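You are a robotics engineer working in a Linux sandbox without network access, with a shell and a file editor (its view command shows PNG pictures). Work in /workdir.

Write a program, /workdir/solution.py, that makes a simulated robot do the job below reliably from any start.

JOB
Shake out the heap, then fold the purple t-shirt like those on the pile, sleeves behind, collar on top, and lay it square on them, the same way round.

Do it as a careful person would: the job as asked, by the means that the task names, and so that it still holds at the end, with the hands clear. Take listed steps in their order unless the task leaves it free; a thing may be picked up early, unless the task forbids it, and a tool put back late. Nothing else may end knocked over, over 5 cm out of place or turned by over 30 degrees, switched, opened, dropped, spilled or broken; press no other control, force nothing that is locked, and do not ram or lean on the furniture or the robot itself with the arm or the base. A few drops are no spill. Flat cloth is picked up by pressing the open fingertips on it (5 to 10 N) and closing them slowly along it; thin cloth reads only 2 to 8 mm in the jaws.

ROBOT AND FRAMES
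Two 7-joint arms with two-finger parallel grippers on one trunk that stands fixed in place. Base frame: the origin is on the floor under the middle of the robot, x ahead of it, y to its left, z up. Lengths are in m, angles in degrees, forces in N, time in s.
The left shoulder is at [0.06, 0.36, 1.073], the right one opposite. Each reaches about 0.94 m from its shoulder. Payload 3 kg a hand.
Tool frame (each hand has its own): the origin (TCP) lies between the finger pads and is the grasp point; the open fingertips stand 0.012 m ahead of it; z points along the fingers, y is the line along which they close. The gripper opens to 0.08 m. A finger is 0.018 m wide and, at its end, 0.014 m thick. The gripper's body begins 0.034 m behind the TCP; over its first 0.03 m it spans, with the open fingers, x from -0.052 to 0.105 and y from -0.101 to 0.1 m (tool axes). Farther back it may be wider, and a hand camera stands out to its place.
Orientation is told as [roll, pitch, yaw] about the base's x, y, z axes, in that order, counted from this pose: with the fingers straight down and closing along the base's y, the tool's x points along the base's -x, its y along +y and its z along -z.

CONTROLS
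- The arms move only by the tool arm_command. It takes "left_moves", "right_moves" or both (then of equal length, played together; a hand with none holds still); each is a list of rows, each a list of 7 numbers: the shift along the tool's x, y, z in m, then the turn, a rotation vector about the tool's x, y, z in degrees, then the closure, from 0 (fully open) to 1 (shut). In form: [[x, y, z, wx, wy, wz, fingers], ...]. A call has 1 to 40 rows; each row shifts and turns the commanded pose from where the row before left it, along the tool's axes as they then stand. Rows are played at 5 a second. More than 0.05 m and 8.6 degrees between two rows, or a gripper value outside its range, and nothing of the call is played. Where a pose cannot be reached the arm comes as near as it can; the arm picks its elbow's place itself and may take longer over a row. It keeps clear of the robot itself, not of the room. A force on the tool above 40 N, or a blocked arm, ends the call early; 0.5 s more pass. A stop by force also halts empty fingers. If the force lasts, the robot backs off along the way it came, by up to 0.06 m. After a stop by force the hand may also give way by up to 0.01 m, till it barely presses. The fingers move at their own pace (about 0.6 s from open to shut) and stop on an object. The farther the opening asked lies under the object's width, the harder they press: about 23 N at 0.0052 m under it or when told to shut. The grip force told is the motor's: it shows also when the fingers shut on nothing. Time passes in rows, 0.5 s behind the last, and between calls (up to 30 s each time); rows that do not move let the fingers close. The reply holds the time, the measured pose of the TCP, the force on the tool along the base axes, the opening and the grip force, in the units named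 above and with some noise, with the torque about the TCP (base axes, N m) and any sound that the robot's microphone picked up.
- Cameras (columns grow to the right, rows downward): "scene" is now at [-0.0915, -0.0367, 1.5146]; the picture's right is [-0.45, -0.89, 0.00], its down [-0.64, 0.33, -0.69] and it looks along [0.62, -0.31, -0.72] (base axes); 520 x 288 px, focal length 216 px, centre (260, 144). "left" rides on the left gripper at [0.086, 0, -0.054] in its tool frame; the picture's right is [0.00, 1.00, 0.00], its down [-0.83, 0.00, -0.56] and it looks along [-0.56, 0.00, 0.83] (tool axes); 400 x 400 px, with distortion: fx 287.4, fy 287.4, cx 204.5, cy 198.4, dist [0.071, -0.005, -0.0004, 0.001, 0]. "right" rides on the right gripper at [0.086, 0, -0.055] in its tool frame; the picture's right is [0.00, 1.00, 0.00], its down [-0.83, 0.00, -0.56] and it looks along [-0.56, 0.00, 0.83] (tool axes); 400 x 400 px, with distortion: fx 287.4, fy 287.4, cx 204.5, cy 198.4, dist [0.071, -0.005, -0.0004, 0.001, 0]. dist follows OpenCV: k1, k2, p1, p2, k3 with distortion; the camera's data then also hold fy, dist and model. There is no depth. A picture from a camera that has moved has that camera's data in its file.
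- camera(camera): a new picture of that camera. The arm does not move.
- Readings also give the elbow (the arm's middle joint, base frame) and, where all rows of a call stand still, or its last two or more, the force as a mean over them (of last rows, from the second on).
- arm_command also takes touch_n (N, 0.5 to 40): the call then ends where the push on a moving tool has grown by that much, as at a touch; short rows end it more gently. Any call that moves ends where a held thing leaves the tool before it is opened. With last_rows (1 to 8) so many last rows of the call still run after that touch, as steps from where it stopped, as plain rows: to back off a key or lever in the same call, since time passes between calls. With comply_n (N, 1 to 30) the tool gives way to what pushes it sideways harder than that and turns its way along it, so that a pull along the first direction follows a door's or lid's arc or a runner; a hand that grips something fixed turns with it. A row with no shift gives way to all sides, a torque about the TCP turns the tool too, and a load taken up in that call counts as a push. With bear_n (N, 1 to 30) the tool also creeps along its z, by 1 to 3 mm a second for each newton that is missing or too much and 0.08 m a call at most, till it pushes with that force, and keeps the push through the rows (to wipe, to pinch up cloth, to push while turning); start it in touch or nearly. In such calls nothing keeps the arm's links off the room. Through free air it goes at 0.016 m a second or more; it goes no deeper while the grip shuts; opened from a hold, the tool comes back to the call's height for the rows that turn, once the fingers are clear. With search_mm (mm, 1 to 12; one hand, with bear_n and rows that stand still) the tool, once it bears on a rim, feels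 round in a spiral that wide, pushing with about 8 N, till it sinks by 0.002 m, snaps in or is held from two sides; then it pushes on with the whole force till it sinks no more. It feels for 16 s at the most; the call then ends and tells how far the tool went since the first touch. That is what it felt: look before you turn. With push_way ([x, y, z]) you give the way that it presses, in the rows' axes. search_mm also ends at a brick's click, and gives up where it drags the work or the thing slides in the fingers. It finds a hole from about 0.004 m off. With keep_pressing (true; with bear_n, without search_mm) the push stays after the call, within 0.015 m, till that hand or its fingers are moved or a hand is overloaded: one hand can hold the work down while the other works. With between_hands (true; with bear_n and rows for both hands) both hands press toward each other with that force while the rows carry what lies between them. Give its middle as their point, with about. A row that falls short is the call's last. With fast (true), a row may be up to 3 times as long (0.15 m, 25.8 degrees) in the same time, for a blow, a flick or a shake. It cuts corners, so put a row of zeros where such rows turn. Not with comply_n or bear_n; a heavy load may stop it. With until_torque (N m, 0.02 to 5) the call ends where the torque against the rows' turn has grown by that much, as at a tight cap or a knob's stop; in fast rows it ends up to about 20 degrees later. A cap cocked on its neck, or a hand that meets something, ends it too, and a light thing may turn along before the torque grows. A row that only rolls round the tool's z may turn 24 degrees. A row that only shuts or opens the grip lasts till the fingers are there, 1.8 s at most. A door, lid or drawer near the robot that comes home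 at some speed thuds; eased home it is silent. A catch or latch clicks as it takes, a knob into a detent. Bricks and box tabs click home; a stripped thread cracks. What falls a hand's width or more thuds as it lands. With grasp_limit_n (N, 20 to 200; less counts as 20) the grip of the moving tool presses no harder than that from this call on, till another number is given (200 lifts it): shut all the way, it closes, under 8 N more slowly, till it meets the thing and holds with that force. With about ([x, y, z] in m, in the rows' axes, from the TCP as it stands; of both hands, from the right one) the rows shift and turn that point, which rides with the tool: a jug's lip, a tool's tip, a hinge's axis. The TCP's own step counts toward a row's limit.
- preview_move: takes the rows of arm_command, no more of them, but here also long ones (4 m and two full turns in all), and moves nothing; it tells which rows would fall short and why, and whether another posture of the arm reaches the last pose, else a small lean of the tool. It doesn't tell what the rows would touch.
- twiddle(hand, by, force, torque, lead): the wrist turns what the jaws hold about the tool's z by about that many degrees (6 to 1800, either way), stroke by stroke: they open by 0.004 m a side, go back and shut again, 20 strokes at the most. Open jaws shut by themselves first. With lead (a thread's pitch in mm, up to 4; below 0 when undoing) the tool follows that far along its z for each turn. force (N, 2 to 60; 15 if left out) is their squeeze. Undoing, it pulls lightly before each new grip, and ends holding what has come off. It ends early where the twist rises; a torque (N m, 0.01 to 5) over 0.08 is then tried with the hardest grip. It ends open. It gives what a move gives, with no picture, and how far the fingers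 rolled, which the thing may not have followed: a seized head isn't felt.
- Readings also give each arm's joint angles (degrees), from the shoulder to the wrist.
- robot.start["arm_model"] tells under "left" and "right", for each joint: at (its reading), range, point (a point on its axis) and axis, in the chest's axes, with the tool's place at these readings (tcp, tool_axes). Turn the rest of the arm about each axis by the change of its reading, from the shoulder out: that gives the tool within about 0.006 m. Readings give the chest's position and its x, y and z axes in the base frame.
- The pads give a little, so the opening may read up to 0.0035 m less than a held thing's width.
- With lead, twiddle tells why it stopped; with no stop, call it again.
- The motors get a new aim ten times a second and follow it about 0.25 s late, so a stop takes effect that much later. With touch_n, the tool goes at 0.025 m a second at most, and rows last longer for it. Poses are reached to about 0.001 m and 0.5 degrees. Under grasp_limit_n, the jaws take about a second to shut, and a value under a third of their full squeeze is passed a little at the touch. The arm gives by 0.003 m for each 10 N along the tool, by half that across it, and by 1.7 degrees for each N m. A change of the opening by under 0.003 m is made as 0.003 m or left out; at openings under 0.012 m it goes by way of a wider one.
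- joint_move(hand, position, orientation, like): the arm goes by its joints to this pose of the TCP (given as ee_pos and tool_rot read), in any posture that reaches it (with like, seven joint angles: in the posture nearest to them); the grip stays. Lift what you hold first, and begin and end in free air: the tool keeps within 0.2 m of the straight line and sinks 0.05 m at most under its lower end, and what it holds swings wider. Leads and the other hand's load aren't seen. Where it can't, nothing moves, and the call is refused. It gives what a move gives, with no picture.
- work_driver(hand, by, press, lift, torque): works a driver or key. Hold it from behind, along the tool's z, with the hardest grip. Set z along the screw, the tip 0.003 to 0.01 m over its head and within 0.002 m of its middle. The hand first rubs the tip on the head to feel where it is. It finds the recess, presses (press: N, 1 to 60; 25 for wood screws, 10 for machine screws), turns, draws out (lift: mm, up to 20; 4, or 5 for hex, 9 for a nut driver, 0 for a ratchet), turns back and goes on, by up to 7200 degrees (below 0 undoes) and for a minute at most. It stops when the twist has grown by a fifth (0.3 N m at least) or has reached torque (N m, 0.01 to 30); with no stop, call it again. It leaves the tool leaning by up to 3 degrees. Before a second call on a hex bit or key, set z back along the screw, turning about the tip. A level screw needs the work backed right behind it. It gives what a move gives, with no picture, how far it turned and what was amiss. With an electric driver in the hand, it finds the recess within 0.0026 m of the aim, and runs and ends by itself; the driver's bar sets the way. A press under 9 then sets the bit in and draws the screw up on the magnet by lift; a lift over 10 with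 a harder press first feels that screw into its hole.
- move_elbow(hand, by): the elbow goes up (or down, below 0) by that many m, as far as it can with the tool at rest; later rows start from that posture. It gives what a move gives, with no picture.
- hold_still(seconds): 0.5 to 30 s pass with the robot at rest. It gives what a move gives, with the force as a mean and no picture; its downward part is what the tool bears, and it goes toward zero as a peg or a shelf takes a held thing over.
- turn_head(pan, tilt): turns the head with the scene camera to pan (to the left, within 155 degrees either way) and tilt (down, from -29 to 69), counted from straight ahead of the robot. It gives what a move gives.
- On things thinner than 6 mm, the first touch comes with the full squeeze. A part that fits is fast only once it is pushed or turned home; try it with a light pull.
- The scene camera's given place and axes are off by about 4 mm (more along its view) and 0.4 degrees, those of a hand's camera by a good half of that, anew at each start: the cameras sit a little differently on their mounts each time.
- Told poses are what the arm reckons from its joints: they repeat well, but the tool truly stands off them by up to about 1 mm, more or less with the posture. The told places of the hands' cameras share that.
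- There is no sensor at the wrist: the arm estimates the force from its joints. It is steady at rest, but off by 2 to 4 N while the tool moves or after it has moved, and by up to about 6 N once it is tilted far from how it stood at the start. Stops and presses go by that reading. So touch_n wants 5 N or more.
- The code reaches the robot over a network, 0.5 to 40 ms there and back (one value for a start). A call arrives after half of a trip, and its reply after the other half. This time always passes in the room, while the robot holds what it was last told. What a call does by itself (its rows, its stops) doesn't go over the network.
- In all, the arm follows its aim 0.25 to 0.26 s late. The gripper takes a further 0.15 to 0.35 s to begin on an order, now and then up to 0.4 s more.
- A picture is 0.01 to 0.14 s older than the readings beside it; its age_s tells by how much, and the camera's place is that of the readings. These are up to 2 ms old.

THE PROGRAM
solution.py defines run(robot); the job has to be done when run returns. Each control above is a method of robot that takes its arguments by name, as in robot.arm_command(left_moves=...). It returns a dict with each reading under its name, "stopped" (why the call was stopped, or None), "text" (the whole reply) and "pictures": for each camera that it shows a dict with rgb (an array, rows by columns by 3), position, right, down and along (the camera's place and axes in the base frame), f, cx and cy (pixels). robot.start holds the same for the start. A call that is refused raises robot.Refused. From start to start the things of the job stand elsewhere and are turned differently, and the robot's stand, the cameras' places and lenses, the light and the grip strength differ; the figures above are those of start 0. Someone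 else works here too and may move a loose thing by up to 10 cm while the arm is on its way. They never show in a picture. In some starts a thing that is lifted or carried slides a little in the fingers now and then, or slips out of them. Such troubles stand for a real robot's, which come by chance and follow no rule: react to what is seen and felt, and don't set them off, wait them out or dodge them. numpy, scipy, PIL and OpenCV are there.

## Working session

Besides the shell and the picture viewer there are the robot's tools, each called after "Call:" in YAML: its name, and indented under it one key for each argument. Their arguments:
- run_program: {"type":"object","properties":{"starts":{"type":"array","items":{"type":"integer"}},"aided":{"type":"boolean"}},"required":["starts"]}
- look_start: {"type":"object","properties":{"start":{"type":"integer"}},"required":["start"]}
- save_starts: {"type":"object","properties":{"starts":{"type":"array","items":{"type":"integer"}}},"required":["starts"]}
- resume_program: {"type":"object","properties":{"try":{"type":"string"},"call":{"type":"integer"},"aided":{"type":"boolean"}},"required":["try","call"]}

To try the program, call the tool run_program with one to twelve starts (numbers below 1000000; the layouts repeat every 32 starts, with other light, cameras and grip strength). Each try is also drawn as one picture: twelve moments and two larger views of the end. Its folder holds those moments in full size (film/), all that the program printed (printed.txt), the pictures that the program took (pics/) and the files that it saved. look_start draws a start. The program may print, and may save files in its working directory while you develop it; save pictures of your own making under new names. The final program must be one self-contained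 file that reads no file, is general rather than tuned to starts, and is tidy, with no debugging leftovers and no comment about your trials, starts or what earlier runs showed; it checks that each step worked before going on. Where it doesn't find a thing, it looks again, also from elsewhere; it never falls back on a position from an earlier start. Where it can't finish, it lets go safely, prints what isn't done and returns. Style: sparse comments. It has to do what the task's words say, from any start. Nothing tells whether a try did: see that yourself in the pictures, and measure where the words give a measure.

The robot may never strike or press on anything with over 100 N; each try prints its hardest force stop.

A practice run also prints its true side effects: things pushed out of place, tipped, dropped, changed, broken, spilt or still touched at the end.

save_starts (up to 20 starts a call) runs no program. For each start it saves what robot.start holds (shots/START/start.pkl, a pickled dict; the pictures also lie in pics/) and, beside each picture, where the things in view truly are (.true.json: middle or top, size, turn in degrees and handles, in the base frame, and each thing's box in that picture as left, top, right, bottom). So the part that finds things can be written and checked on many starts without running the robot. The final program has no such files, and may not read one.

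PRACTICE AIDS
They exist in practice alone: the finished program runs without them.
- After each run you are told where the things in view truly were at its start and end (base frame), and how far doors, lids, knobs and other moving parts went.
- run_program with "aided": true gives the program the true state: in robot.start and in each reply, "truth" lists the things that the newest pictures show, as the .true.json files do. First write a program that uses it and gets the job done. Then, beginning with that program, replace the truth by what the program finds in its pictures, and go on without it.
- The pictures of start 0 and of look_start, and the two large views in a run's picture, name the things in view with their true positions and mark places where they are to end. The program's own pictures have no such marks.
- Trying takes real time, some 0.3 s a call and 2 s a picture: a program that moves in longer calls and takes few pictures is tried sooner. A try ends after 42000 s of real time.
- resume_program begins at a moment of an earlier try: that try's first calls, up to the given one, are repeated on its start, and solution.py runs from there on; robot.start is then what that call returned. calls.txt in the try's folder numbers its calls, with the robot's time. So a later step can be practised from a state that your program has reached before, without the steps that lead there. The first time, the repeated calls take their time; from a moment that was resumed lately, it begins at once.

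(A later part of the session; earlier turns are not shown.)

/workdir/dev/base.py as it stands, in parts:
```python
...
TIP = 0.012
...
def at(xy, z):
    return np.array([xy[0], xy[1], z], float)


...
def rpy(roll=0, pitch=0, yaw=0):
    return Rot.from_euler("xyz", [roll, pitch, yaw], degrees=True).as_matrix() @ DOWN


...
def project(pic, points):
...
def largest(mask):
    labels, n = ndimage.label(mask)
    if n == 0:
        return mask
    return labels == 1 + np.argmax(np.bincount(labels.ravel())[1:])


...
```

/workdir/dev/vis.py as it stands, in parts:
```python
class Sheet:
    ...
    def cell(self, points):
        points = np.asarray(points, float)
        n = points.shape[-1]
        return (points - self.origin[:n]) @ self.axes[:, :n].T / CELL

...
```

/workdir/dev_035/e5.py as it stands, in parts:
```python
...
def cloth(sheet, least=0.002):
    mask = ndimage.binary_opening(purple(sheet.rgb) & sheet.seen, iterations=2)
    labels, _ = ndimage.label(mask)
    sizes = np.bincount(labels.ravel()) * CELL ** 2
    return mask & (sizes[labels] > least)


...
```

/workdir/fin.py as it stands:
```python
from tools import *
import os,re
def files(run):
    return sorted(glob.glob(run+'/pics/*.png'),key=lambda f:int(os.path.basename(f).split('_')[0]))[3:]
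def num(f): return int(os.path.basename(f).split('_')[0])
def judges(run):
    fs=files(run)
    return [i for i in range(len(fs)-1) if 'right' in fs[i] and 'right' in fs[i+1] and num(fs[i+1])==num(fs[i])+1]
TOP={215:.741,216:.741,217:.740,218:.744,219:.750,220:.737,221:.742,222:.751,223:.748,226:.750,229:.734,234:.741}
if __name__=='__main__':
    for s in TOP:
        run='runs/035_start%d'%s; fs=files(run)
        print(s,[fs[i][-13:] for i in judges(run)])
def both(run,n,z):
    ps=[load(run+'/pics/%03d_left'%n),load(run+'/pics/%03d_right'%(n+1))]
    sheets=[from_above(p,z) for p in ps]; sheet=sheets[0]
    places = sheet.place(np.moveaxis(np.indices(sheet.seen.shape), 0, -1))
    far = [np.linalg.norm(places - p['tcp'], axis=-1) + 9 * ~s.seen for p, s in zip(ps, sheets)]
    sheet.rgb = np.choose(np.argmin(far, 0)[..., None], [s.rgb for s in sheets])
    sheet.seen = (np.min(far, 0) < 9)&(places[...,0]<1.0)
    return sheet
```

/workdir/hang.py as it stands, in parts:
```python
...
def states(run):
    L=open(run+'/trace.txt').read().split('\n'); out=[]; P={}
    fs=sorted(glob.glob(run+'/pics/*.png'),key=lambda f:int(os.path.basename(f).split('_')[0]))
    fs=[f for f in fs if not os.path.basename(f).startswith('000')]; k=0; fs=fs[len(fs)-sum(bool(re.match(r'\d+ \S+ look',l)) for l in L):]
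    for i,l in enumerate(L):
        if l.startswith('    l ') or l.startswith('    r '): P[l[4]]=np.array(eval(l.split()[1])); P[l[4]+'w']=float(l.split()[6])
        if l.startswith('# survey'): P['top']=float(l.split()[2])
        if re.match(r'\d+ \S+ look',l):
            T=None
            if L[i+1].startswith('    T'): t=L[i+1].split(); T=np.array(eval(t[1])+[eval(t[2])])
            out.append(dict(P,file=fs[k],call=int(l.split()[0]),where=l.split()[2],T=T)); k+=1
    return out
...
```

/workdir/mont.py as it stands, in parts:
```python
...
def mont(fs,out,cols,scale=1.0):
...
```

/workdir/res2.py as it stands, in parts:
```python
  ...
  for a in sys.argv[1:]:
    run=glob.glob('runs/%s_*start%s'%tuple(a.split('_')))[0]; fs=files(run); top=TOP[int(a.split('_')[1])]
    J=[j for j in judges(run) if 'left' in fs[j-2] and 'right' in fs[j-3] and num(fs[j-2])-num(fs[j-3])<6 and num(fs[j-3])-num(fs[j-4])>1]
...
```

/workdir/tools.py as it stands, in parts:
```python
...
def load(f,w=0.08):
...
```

View /workdir/pics/m.png

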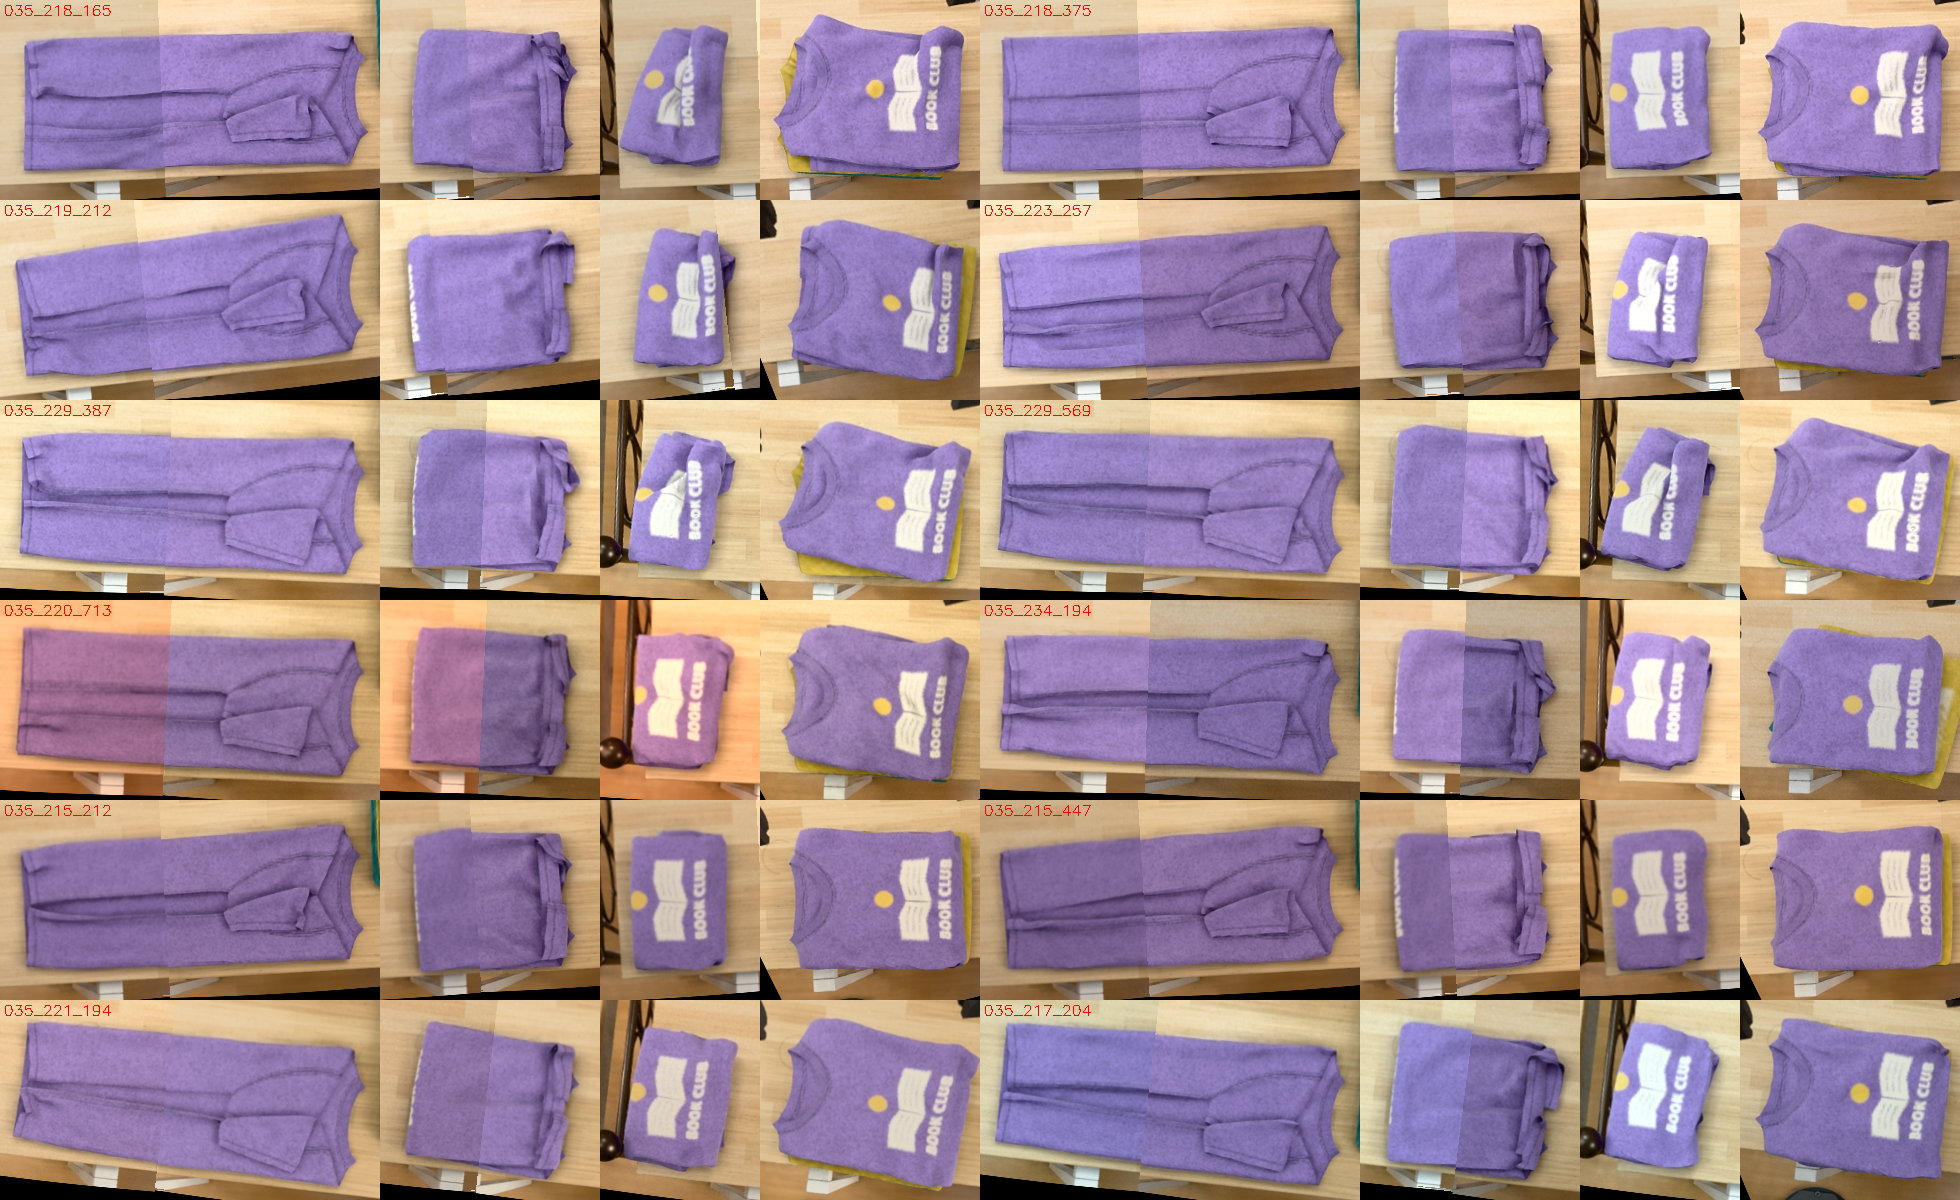

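```bash
cd /workdir && for d in dev_026 dev_027 dev_028 dev_029 dev_032 dev_033; do echo "--- $d"; sed -n '/def double_back/,/self.release/p' $d/job.py | grep -v '"""\|check\|release\|overview'; done; cat > db.py <<'E'
from hang import *
from fin import both,num
ims=[]
for R in sys.argv[1:]:
  for run in sorted(glob.glob('runs/%s_*'%R)):
    L=open(run+'/trace.txt').read().split('\n'); S=states(run)
    for i,l in enumerate(L):
        if re.match(r'\d+ \S+ double_back',l) and re.match(r'\d+ \S+ (release)',next(x for x in L[i+1:]+['0 0 x'] if re.match(r'\d+ \S+ (?!look)',x))):
            c=int(l.split()[0]); n=[s for s in S if s['call']>c and 'left' in s['file']]
            if not n: continue
            prev=[j for j in range(i) if re.match(r'\d+ \S+ (grip|gather|double_back)',L[j])][-2:]+[i]
            w=[[round(1000*float(L[j+k].split()[6]),1) for j in prev] for k in (1,2)]
            sh=both(run,num(n[0]['file']),n[0]['top']+.025); m=cloth(sh); rr,cc=np.argwhere(m).mean(0).astype(int)
            im=sh.rgb[rr-95:rr+95,max(cc-75,0):cc+75,::-1].copy(); im=cv2.resize(im,None,fx=1.25,fy=1.25)
            cv2.putText(im,run[5:8]+'_'+run[14:],(3,12),0,0.45,(0,0,255),1); cv2.putText(im,'R%.1f'%w[1][1],(120,14),0,0.55,(255,0,0),2); cv2.putText(im,'L%.1f'%w[0][1],(120,232),0,0.55,(255,0,0),2)
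            ims.append(im); print(run[5:],c,w,L[prev[1]+1].split()[2],L[prev[1]+2].split()[2],L[i+2].split()[2])
mont(ims,'pics/m.png',10,1)
E
python3 db.py 029 032 033
```

```text
--- dev_026
    def double_back(self):
        fold, held = self.take_end(sheet, self.measure(sheet, [0.28, 0.35], 0.04), -1, 0.011)
        along = max(fold.local([self.table.place([0.16, -0.06]), [0.73, 0.19]])[:, 1])
        self.path(self.lift(), self.abreast(fold, held, -0.04, 0.12), self.abreast(fold, held, along, 0.235, 30, ease=0.5))
        collar = self.glance(fold)[0]
        dbg("drawn", collar - along)  #D
        collar = np.clip(collar, along + 0.19, along + 0.29)
        self.path(self.abreast(fold, held * [1, 0], collar - 0.14, 0.17), self.abreast(fold, held * [1, -1], collar - 0.022, 0.045, 22))
--- dev_027
    def double_back(self):
        fold, held = self.take_end(sheet, self.measure(sheet, [0.28, 0.335], 0.04), -1, 0.011)
        along = max(fold.local([self.table.place([0.16, -0.06]), [0.73, 0.19]])[:, 1])
        self.path(self.lift(), self.abreast(fold, held, -0.04, 0.11), self.abreast(fold, held, along, 0.195, 30, ease=0.5))
        collar = self.glance(fold)[0]
        dbg("drawn", collar - along)  #D
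        collar = np.clip(collar, along + 0.16, along + 0.29)
        self.path(self.abreast(fold, held * [1, 0], collar - 0.14, 0.145), self.abreast(fold, held * [1, -1], collar - 0.03, 0.045, 22))
--- dev_028
    def double_back(self):
        fold, held = self.take_end(sheet, self.measure(sheet, [0.28, 0.33], 0.04), -1, 0.011)
        along = max(fold.local([self.table.place([0.16, -0.06]), [0.73, 0.19]])[:, 1])
        self.path(self.lift(), self.abreast(fold, held, -0.04, 0.11), self.abreast(fold, held, along, 0.195, 30, ease=0.5))
        collar = self.glance(fold)[0]
        dbg("drawn", collar - along)  #D
        collar = np.clip(collar, along + 0.16, along + 0.29)
        self.path(self.abreast(fold, held * [1, 0], collar - 0.14, 0.145), self.abreast(fold, held * [1, -1], collar - 0.03, 0.045, 22))
--- dev_029
    def double_back(self):
        fold, held = self.take_end(sheet, self.measure(sheet, [0.28, 0.33], 0.04), -1, 0.011)
        along = max(fold.local([self.table.place([0.16, -0.06]), [0.73, 0.19]])[:, 1])
        self.path(self.lift(), self.abreast(fold, held, -0.04, 0.11), self.abreast(fold, held, along, 0.195, 30, ease=0.5))
        collar = self.glance(fold)[0]
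        dbg("drawn", collar - along)  #D
        collar = np.clip(collar, along + 0.16, along + 0.29)
        self.path(self.abreast(fold, held * [1, 0], collar - 0.14, 0.145), self.abreast(fold, held * [1, -1], collar - 0.03, 0.045, 22))
--- dev_032
    def double_back(self):
        fold, held = self.take_end(sheet, self.measure(sheet, [0.28, 0.33], 0.04), -1, 0.011)
        along = max(fold.local([self.table.place([0.16, -0.06]), [0.73, 0.19]])[:, 1])
        self.path(self.lift(), self.abreast(fold, held, -0.04, 0.11), self.abreast(fold, held, along, 0.195, 30, ease=0.5))
        self.glance(fold)  #D
        # The hands roll with the cloth and come down flatly, so that it lands without a pleat.
        self.path(*[self.abreast(fold, held * [1, mirror], along + run, height, 14, 16)
                    for run, height, mirror in ((0.06, 0.14, 0), (0.135, 0.09, -0.5), (0.187, 0.042, -1))])
        self.look("scene")  #D
--- dev_033
    def double_back(self):
        fold, held = self.take_end(sheet, self.measure(sheet, [0.28, 0.33], 0.04), -1, 0.011)
        along = max(fold.local([self.table.place([0.16, -0.06]), [0.73, 0.19]])[:, 1])
        self.path(self.lift(), self.abreast(fold, held, -0.04, 0.11, 21, -5), self.abreast(fold, held, along, 0.195, 24, -6, ease=0.5))
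        self.glance(fold)  #D
        # The hands roll with the cloth and come down flatly, so that it lands without a pleat.
        self.path(*[self.abreast(fold, held * [1, mirror], along + run, height, 10, 12)
                    for run, height, mirror in ((0.06, 0.14, 0), (0.135, 0.09, -0.5), (0.187, 0.042, -1))])
        self.look("scene")  #D
029_start128 167 [[5.1, 4.3, 4.7], [8.2, 4.3, 4.7]] [-0,-30,-65] [-0,-30,65] [-0,-22,65]
029_start132 151 [[3.4, 3.4, 3.4], [3.7, 3.6, 3.6]] [0,-30,-60] [0,-30,70] [0,-22,70]
029_start134 155 [[5.5, 4.9, 4.9], [4.0, 4.0, 4.0]] [0,-30,-62] [0,-30,69] [-0,-22,68]
029_start136 138 [[4.0, 3.8, 3.8], [3.6, 3.6, 3.6]] [0,-30,-61] [-0,-30,70] [-0,-22,70]
029_start139 164 [[5.4, 4.4, 4.4], [4.8, 4.4, 4.4]] [-0,-30,-59] [-0,-30,71] [0,-22,71]
029_start141 129 [[4.3, 3.8, 3.8], [2.8, 2.6, 2.8]] [-0,-30,-59] [0,-30,71] [-0,-23,71]
029_start143 315 [[4.6, 4.3, 4.3], [3.2, 2.9, 2.9]] [0,-30,-73] [0,-30,56] [0,-22,57]
029_start146 253 [[7.0, 6.6, 7.0], [2.3, 2.3, 2.3]] [-0,-30,-69] [0,-30,61] [0,-22,61]
029_start149 314 [[4.2, 4.1, 4.1], [2.5, 2.4, 2.4]] [0,-30,-61] [0,-30,69] [-0,-22,69]
029_start150 225 [[3.6, 3.6, 3.6], [8.3, 3.9, 3.9]] [0,-30,-68] [-0,-30,62] [-0,-22,62]
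029_start152 150 [[4.0, 4.0, 4.0], [5.4, 3.2, 3.2]] [0,-30,-67] [0,-30,62] [0,-22,63]
032_start161 103 [[3.4, 3.1, 3.1], [4.4, 3.9, 3.9]] [-0,-30,-61] [-0,-30,69] [0,2,70]
032_start162 217 [[4.2, 4.2, 4.2], [3.6, 3.4, 3.4]] [0,-30,-63] [0,-30,67] [-0,2,67]
032_start163 173 [[4.1, 3.8, 3.8], [3.0, 2.7, 2.7]] [-0,-30,-69] [0,-30,61] [-0,1,62]
032_start165 133 [[5.0, 4.6, 4.6], [5.9, 5.4, 5.6]] [0,-30,-65] [0,-30,65] [-0,2,65]
032_start167 128 [[4.2, 3.9, 3.9], [2.7, 2.4, 2.4]] [-0,-30,-60] [-0,-30,70] [0,2,70]
032_start169 130 [[3.9, 3.9, 3.9], [3.3, 3.3, 3.3]] [-0,-30,-66] [-3,-34,65] [0,2,64]
032_start170 144 [[4.7, 4.7, 4.7], [1.9, 1.9, 1.9]] [0,-30,-66] [-3,-34,66] [0,2,64]
032_start172 93 [[4.2, 4.0, 4.0], [3.5, 3.4, 3.4]] [-0,-30,-58] [-0,-30,72] [0,2,72]
032_start174 111 [[4.3, 4.0, 4.0], [3.2, 3.0, 3.0]] [-0,-30,-54] [-0,-30,76] [0,2,76]
032_start179 120 [[8.1, 3.6, 3.6], [3.8, 3.7, 3.7]] [0,-30,-58] [-0,-30,72] [0,2,72]
032_start180 123 [[8.3, 6.6, 6.3], [4.3, 4.0, 4.0]] [-0,-30,-56] [-0,-30,74] [0,2,74]
033_start192 138 [[3.9, 3.9, 3.9], [3.5, 3.5, 3.5]] [0,-18,-69] [-1,-31,62] [-0,2,62]
033_start196 155 [[3.9, 3.9, 3.9], [2.9, 2.7, 2.7]] [0,-18,-60] [-5,-37,73] [0,2,70]
033_start198 156 [[4.0, 4.0, 4.0], [2.9, 2.9, 2.9]] [-0,-18,-66] [-0,-30,64] [0,2,64]
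033_start200 135 [[3.8, 3.8, 3.8], [6.0, 5.3, 5.3]] [-0,-18,-60] [0,-30,70] [-0,2,70]
033_start203 114 [[4.6, 4.3, 4.4], [3.2, 3.2, 3.2]] [-0,-18,-64] [-4,-36,68] [0,2,66]
033_start205 159 [[4.3, 3.9, 3.9], [2.7, 2.7, 2.7]] [-0,-18,-58] [0,-30,72] [-0,2,72]
033_start207 102 [[6.2, 4.3, 4.3], [3.5, 3.5, 3.5]] [0,-18,-68] [-0,-30,62] [0,2,62]
033_start208 129 [[3.6, 3.4, 3.6], [4.4, 4.2, 4.0]] [0,-17,-67] [-4,-36,65] [0,2,63]
033_start209 94 [[5.2, 4.3, 4.3], [3.8, 3.5, 3.5]] [0,-18,-67] [-0,-30,63] [-0,1,63]
033_start210 173 [[3.5, 3.5, 3.5], [2.9, 2.8, 2.8]] [0,-18,-68] [0,-30,62] [0,1,62]
033_start213 157 [[4.2, 3.9, 3.9], [2.3, 2.1, 2.1]] [-0,-18,-63] [-0,-30,67] [0,2,67]
033_start214 134 [[4.1, 3.8, 3.8], [3.5, 3.5, 3.5]] [-0,-18,-69] [-0,-30,62] [0,2,61]
```

View /workdir/pics/m.png

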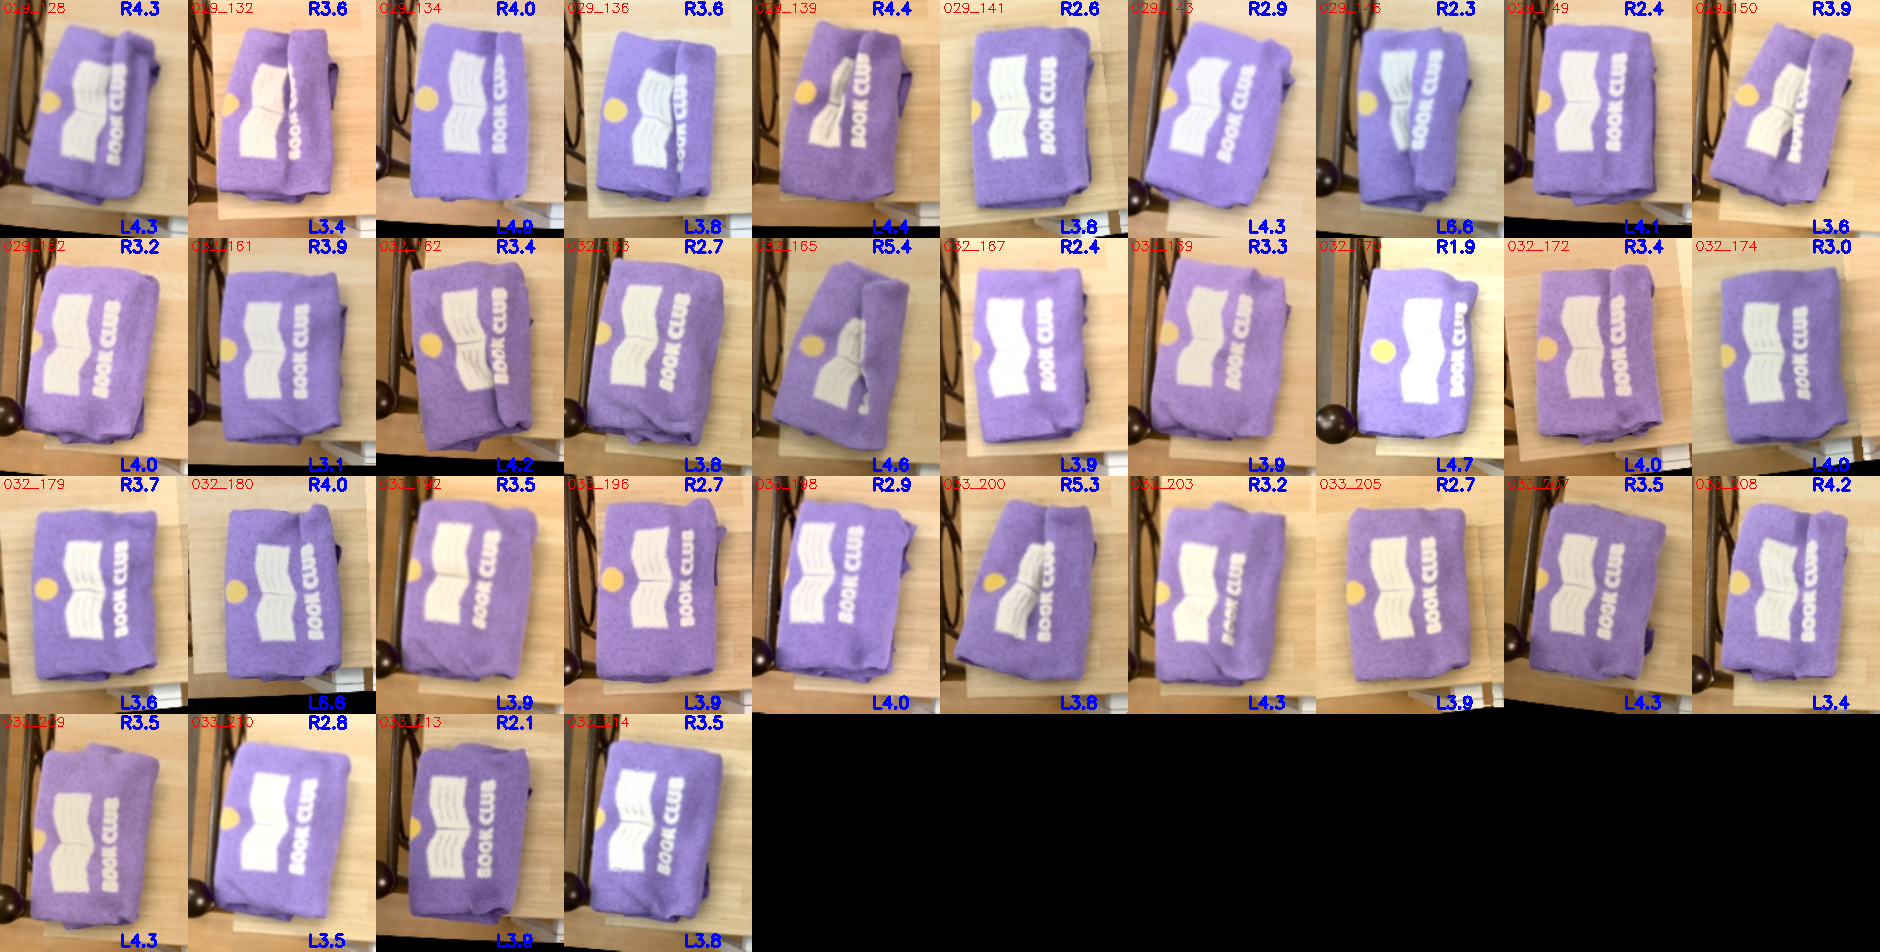

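```bash
cd /workdir && cat > t32.py <<'E'
from hang import *
from fin import both,num
ims=[]
for r,c in (('032_start165',133),('033_start200',135),('029_start150',225),('029_start139',164),('033_start205',159)):
    run='runs/'+r; S=states(run)
    sc=[s for s in S if abs(s['call']-c)<=1 and 'scene' in s['file']]
    n=[s for s in S if s['call']>c and 'left' in s['file']][0]
    row=[]
    for s in (sc+sc)[:2]:
        p=load(s['file']); u,v=project(p,at((sc[0]['l']+sc[0]['r'])/2+[0,-0.1,0],s['top']+0.1)).astype(int)
        row.append(cv2.resize(p['rgb'][v-45:v+45,u-45:u+45,::-1],(360,360),interpolation=cv2.INTER_CUBIC))
    for k,f in enumerate((n['file'],n['file'].replace('%03d_left'%num(n['file']),'%03d_right'%(num(n['file'])+1)))):
        p=load(f); u,v=project(p,at((sc[0]['l']+sc[0]['r'])/2+[0,-0.12,0],n['top']+0.02)).astype(int)
        im=np.pad(p['rgb'],((150,150),(150,150),(0,0)))[v+60:v+240,u+60:u+240,::-1][::-1,::-1]
        row.append(cv2.resize(im,(360,360),interpolation=cv2.INTER_CUBIC))
    ims.append(np.vstack(row[:3]))
mont(ims,'pics/m.png',5,1)
E
python3 t32.py
```

```text
(no output)
```

View /workdir/pics/m.png

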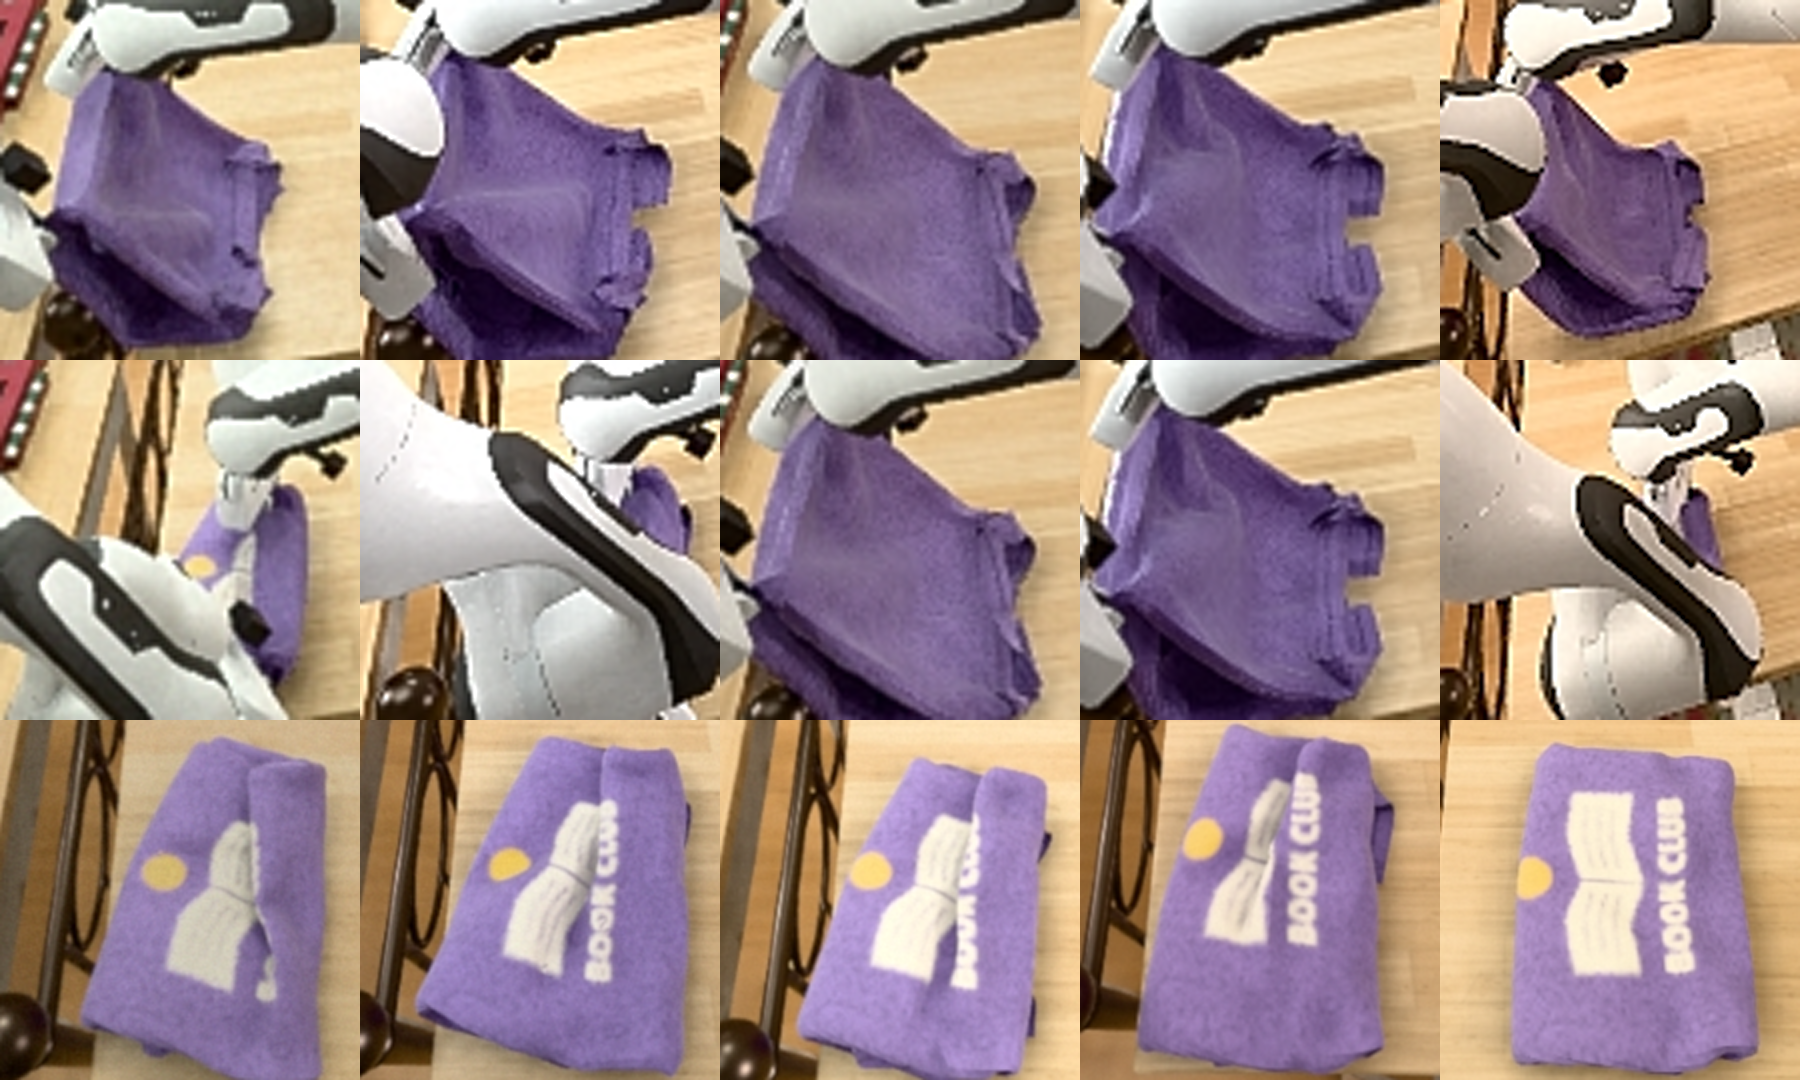

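```bash
cd /workdir && cat > t33.py <<'E'
from hang import *
from fin import both,num
rows=[]
for R in sys.argv[1:]:
  for run in sorted(glob.glob('runs/%s_*'%R)):
    L=open(run+'/trace.txt').read().split('\n'); S=states(run)
    C=[i for i,l in enumerate(L) if re.match(r'\d+ \S+ (?!look)',l)]
    for a,b in zip(C,C[1:]):
        if 'double_back' in L[b].split()[2][:11] and re.match('grip|gather',L[a].split()[2]):
            c=int(L[a].split()[0]); n=[s for s in S if s['call']<c and 'left' in s['file']][-1]
            g=[j for j in C if j<=a and L[j].split()[2].startswith('grip')][-1]
            sh=both(run,num(n['file']),n['top']+.012)
            for k in (1,2):
                t=L[g+k].split(); p=np.array(eval(t[1])); R_=rpy(*eval(t[2])); tip=p+TIP*R_[:,2]; w=1000*float(L[b+k].split()[6])
                cc=sh.cell(tip[:2]); M=np.array([[5,0,100-5*cc[1]],[0,5,100-5*cc[0]]]); im=cv2.warpAffine(sh.rgb[...,::-1].copy(),M,(200,200),flags=cv2.INTER_CUBIC)
                for s in (1,-1):
                    q=[sh.cell((tip+R_[:,0]*x+R_[:,1]*y*s)[:2])[::-1]@M[:,:2].T+M[:,2] for x,y in ((-.009,.02),(.009,.02),(.009,.034),(-.009,.034))]
                    cv2.polylines(im,[np.int32(q)],True,(0,255,0),1)
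                h=1000*(tip[2]-0.009*abs(R_[2,0])-n['top'])
                cv2.putText(im,'%s w%.1f h%.1f F%.0f'%(t[0],w,h,eval(t[4])[2]),(2,14),0,0.5,(0,0,255),2); cv2.putText(im,run[5:8]+'_'+run[14:],(2,195),0,0.45,(0,0,0),1)
                rows.append((t[0],w,h,eval(t[4])[2],1000*float(t[6]),im))
rows.sort(key=lambda r:r[:2])
for h in 'lr':
    A=np.array([r[1:5] for r in rows if r[0]==h]); print(h,np.round(np.corrcoef(A.T)[0],2)); print(np.round(A.T,1))
mont([r[-1] for r in rows if r[0]=='r'],'pics/m.png',9,1)
E
python3 t33.py 028 029 032 033
```

```text
l [ 1.   -0.27  0.32  0.46]
[[ 3.1  3.4  3.4  3.5  3.6  3.6  3.8  3.8  3.8  3.8  3.8  3.8  3.8  3.9
   3.9  3.9  3.9  3.9  3.9  4.   4.   4.   4.   4.   4.1  4.2  4.3  4.3
   4.3  4.3  4.3  4.3  4.4  4.6  4.7  4.9  6.6  6.6]
 [ 8.3  7.   3.1  7.2  5.6  6.1  5.3  5.4  7.3  9.2  5.5  7.5  6.1  6.8
  10.2  5.1  6.   7.3  5.   7.4  6.1  6.2  7.3  5.4  6.3  4.3  7.9  5.4
   6.7  7.   4.2  7.   5.9  6.9  4.4  6.5  5.4  4.3]
 [ 4.5  3.4  6.4  4.8  6.7  4.9  4.7  4.2  6.   4.2  5.   3.7  4.3  3.2
   6.5  3.5  4.2  5.2  5.   5.1  5.9  5.4  5.4  4.7  5.7  4.8  4.3  3.1
   5.8  4.1  6.1  5.9  6.8  4.5  6.   5.7  5.7  6.7]
 [ 3.4  3.4  3.6  8.3  3.6  8.1  4.   4.   4.3  4.1  8.4  3.8  4.1  4.2
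   3.9  4.7  3.9  4.3  4.2  4.   4.   4.2  4.3  4.   4.2  4.2  7.4  5.1
   4.6  4.6  6.2  5.2  5.4  5.   4.7  5.5  7.   8.3]]
r [1.   0.38 0.18 0.68]
[[ 1.9  2.1  2.3  2.3  2.4  2.4  2.6  2.7  2.7  2.7  2.8  2.9  2.9  2.9
   3.   3.2  3.2  3.3  3.3  3.4  3.4  3.5  3.5  3.5  3.5  3.6  3.6  3.7
   3.9  3.9  4.   4.   4.2  4.3  4.4  4.7  5.3  5.4]
 [ 8.8  7.9  9.9  8.1  9.8  5.4  9.7  8.3  7.7  8.6  8.7  8.2  4.8  8.5
   8.8  8.3  9.4  7.9  9.1  8.4  9.3  9.8  7.   8.   9.1  9.7  8.8  8.3
   8.3  8.   9.1  8.2 10.6  9.2  9.1 10.3  8.7 11.3]
 [ 5.6  7.2  6.4  5.5  4.5  3.7  5.   5.3  5.3  5.6  4.2  5.7  4.9  4.9
   5.4  3.5  6.1  4.8  5.9  6.   7.   5.5  4.7  6.   4.7  5.   4.7  7.1
   5.2  6.7  5.2  4.8  7.1  4.6  5.9  4.8  7.7  5.3]
 [ 1.9  2.3  2.5  2.3  2.5  2.7  2.8  3.   2.9  2.7  2.9  3.2  2.9  2.9
   3.2  5.4  3.2  3.5  7.5  3.6  3.5  8.2  3.5  3.8  3.5  3.7  3.6  3.8
   8.3  4.4  4.   4.3  4.4  8.2  4.8  7.2  6.   5.9]]
```

View /workdir/pics/m.png

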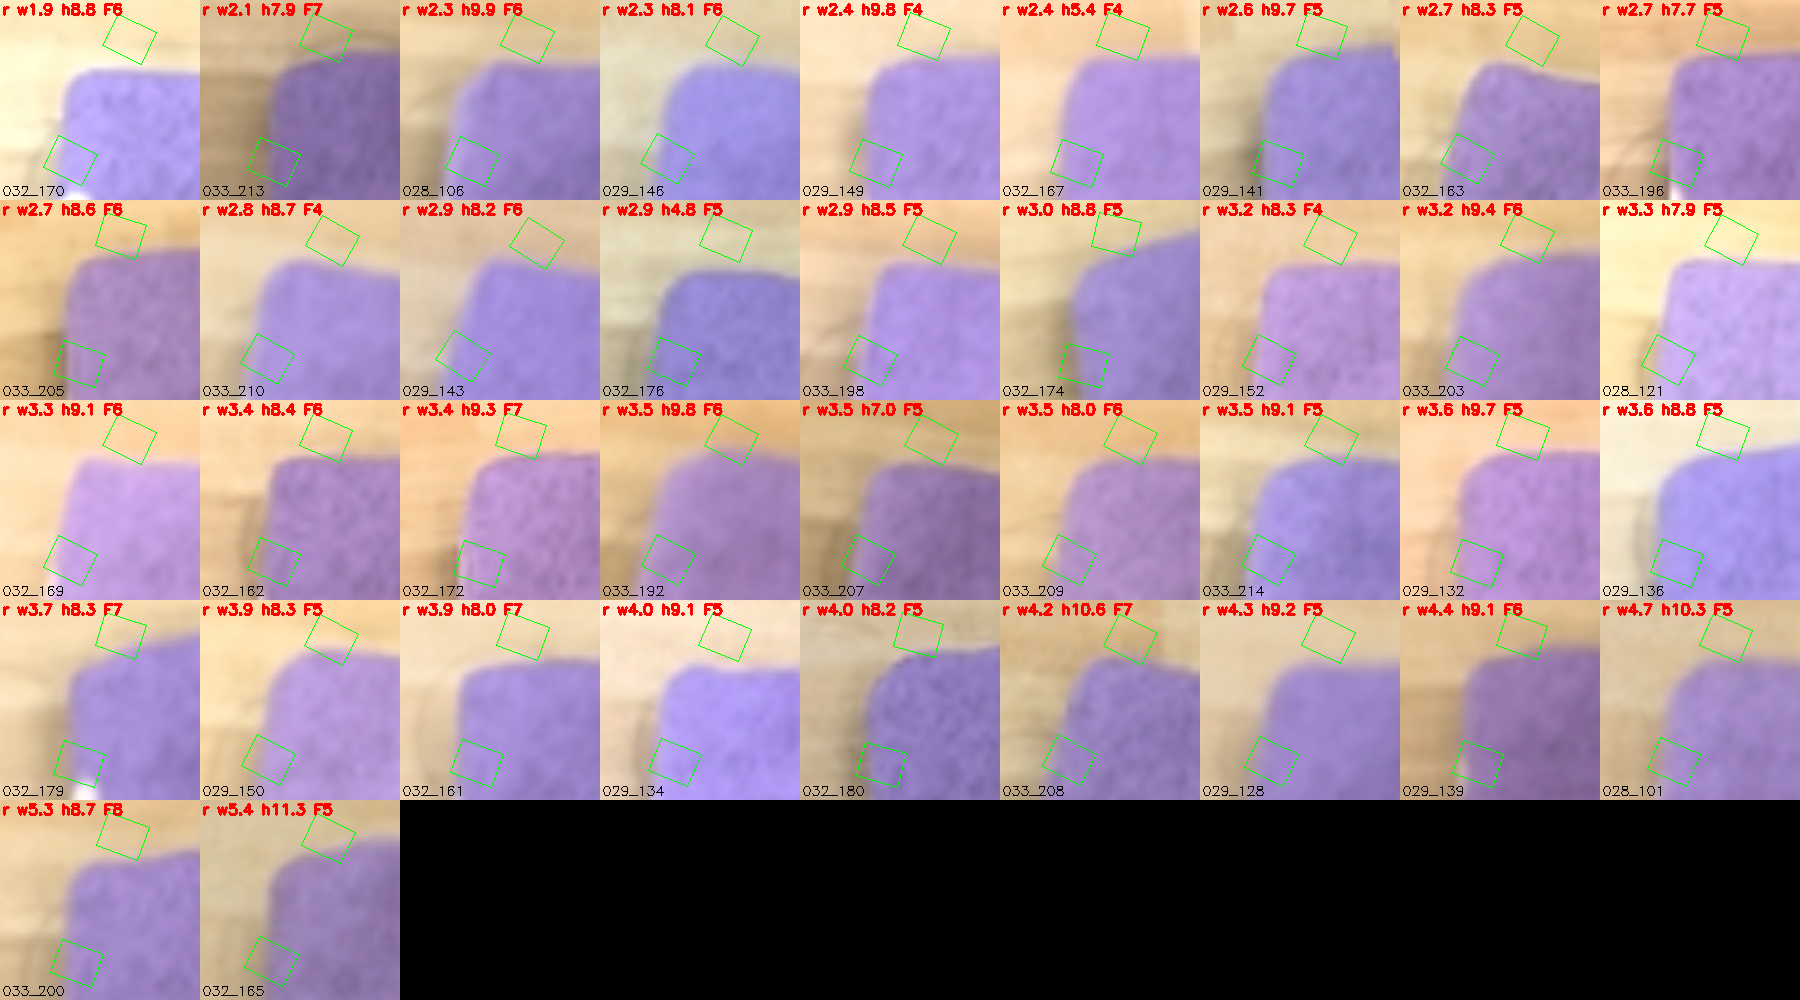

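```bash
cd /workdir && cat > t34.py <<'E'
from hang import *
from fin import both,num
ims=[]
for r,c in (('032_start165',133),('033_start200',135),('029_start150',225),('029_start139',164),('032_start162',217),('032_start172',93),('033_start205',159),('033_start210',173)):
    run='runs/'+r; S=states(run); L=open(run+'/trace.txt').read().split('\n')
    i=[j for j,l in enumerate(L) if l.startswith('%d '%c)][0]
    g=[j for j in range(i) if re.match(r'\d+ \S+ grip',L[j])][-1]
    for n,j,z,w in (([s for s in S if s['call']<c and 'left' in s['file']][-1],g,.012,50),([s for s in S if s['call']>c and 'left' in s['file']][0],i,.025,65)):
        sh=both(run,num(n['file']),n['top']+z); m=cloth(sh); rr,cc=np.argwhere(m).mean(0).astype(int); cc-=55*(w==50)
        im=cv2.resize(sh.rgb[...,::-1].copy(),None,fx=2,fy=2,interpolation=cv2.INTER_CUBIC)
        for k in (1,2):
            t=L[j+k].split(); tip=np.array(eval(t[1]))+TIP*rpy(*eval(t[2]))[:,2]
            cv2.circle(im,tuple(np.int32(2*sh.cell(tip[:2])[::-1]).tolist()),4,(0,255,0),-1)
        ims.append(im[2*rr-180:2*rr+180,2*cc-2*w:2*cc+2*w])
    ims[-2:]=[np.hstack(ims[-2:])]
mont(ims,'pics/m.png',4,1)
E
python3 t34.py
```

```text
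(no output)
```

View /workdir/pics/m.png

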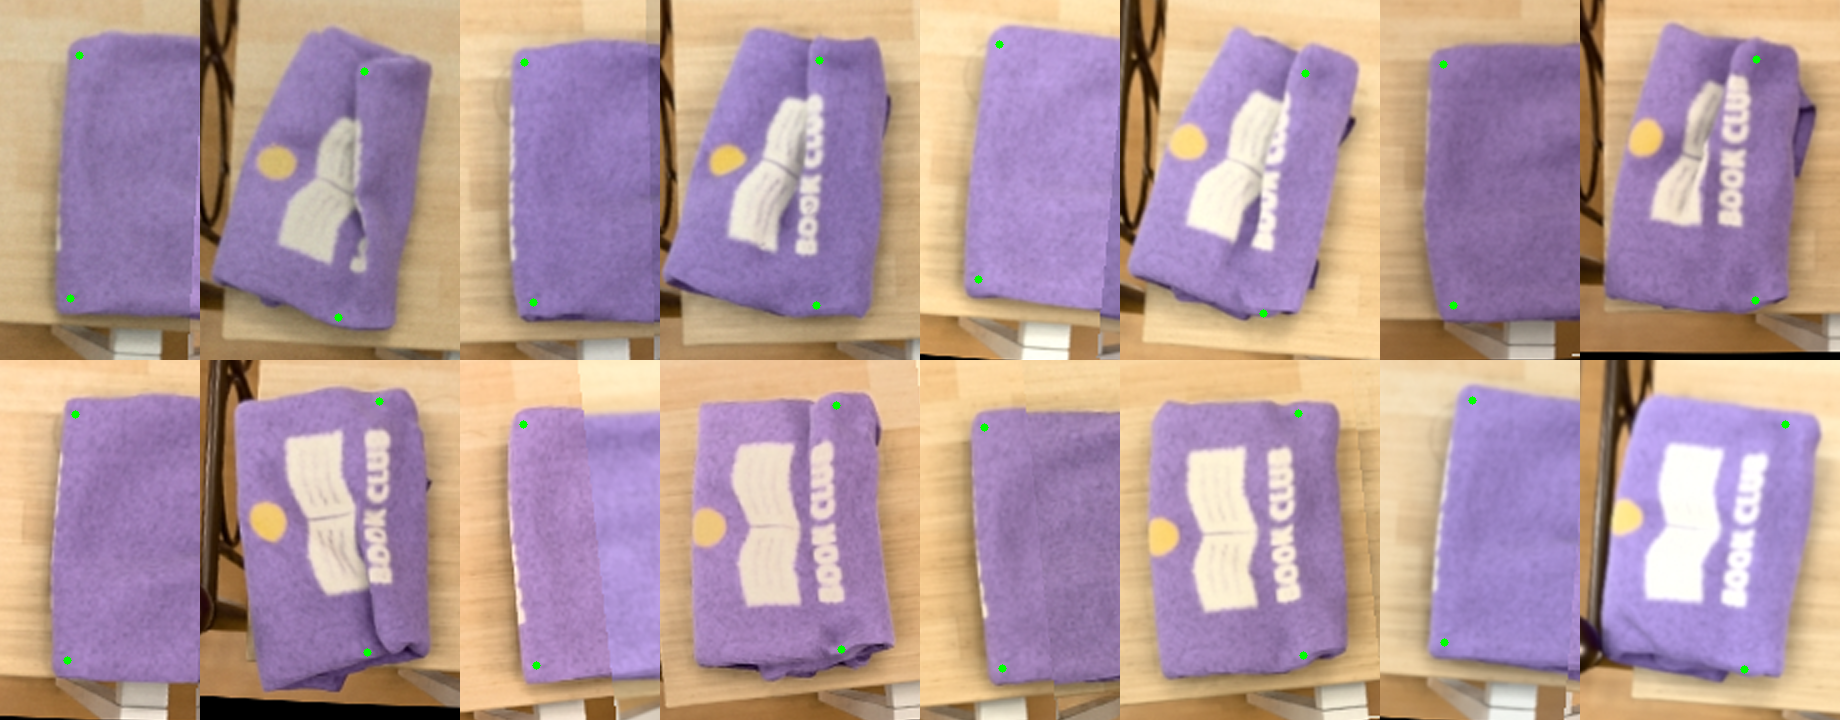

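```bash
cd /workdir && nproc && cat > t35.py <<'E'
from fin import *
from multiprocessing import Pool
import pickle
def one(run):
    out=[]
    for cam in ('left','right','scene'):
        fs=[f for f in files(run) if cam in f]
        for f in fs[::max(1,len(fs)//14)]:
            rgb=cv2.imread(f)[...,::-1]
            x=cv2.GaussianBlur(rgb,(3,3),0).astype(np.float32)+4; r,g,b=np.moveaxis(x,-1,0)
            m=ndimage.binary_erosion(largest(ndimage.binary_opening((r*b>1.2*g*g)&(b>1.05*g)&(r<1.5*b),iterations=2)),iterations=4)
            if m.sum()<1500: continue
            out.append((run[5:],cam,num(f),*np.percentile((r/g)[m],[2,50]),*np.percentile((b/g)[m],[2,50]),*np.percentile((r/b)[m],[50,98]),np.median(g[m]),np.median(b[m])))
    return out
if __name__=='__main__':
    R=sum(Pool(4).map(one,sorted(glob.glob('runs/0[123]*_start*'))),[]); pickle.dump(R,open('/tmp/col.pk','wb'))
    print(len(R),len({r[0].split('start')[1] for r in R}))
    for k,name,s in ((3,'r/g 2%',1),(5,'b/g 2%',1),(8,'r/b 98%',-1)):
        seen=set(); print(name)
        for r in sorted(R,key=lambda r:s*r[k]):
            key=(r[0].split('start')[1],r[1])
            if key in seen: continue
            seen.add(key); print('  ',r[:3],np.round(r[3:],2))
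            if len(seen)>7: break
E
python3 t35.py
```

```text
2
4221 81
r/g 2%
   ('011_start4', 'left', 34) [  0.78   1.16   1.37   1.77   0.68   0.8   61.   106.  ]
   ('010_start4', 'right', 17) [ 0.95  1.29  1.38  2.24  0.6   0.74 36.   80.  ]
   ('029_start146', 'right', 184) [  0.98   1.01   1.5    1.65   0.61   0.65 115.   187.  ]
   ('011_start6', 'left', 48) [ 1.    1.35  1.36  1.65  0.77  0.94 46.   81.  ]
   ('011_start2', 'left', 65) [  1.03   1.1    1.29   1.49   0.74   0.8  140.   209.  ]
   ('033_start214', 'scene', 21) [  1.04   1.16   1.41   1.72   0.67   0.74  78.   134.  ]
   ('011_start11', 'scene', 31) [  1.04   1.15   1.39   1.64   0.69   0.75  87.   142.  ]
   ('035_start217', 'left', 2) [  1.04   1.09   1.44   1.57   0.7    0.74 107.   170.  ]
b/g 2%
   ('011_start10', 'left', 10) [  1.47   1.55   1.15   1.25   1.24   1.36  98.   122.  ]
   ('011_start4', 'left', 50) [ 1.06  1.24  1.16  1.67  0.68  1.11 28.   73.  ]
   ('011_start5', 'right', 3) [  1.32   1.46   1.17   1.4    1.03   1.16  85.   119.  ]
   ('010_start0', 'right', 17) [ 1.14  1.41  1.19  1.58  0.88  1.11 43.   65.  ]
   ('011_start1', 'left', 36) [  1.17   1.27   1.19   1.51   0.83   1.08  67.   106.  ]
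   ('010_start1', 'right', 17) [  1.21   1.25   1.2    1.4    0.89   1.06 107.   142.  ]
   ('026_start41', 'left', 14) [  1.4    1.46   1.2    1.29   1.13   1.21  96.   124.  ]
   ('033_start209', 'scene', 41) [  1.15   1.38   1.21   1.48   0.93   1.    74.   111.  ]
r/b 98%
   ('011_start10', 'left', 10) [  1.47   1.55   1.15   1.25   1.24   1.36  98.   122.  ]
   ('011_start7', 'right', 25) [ 1.34  1.72  1.54  1.85  0.84  1.34 31.   60.  ]
   ('011_start5', 'right', 26) [ 1.3   1.55  1.23  1.47  1.08  1.31 57.   83.  ]
   ('010_start2', 'right', 17) [ 1.08  1.59  1.43  1.79  0.86  1.23 38.   71.  ]
   ('026_start41', 'left', 14) [  1.4    1.46   1.2    1.29   1.13   1.21  96.   124.  ]
   ('010_start8', 'right', 17) [  1.08   1.28   1.26   1.54   0.81   1.19  62.   100.  ]
   ('035_start220', 'left', 582) [  1.43   1.48   1.24   1.34   1.1    1.18 104.   138.  ]
   ('013_start0', 'left', 40) [  1.28   1.41   1.33   1.43   0.95   1.15  75.   106.  ]
```

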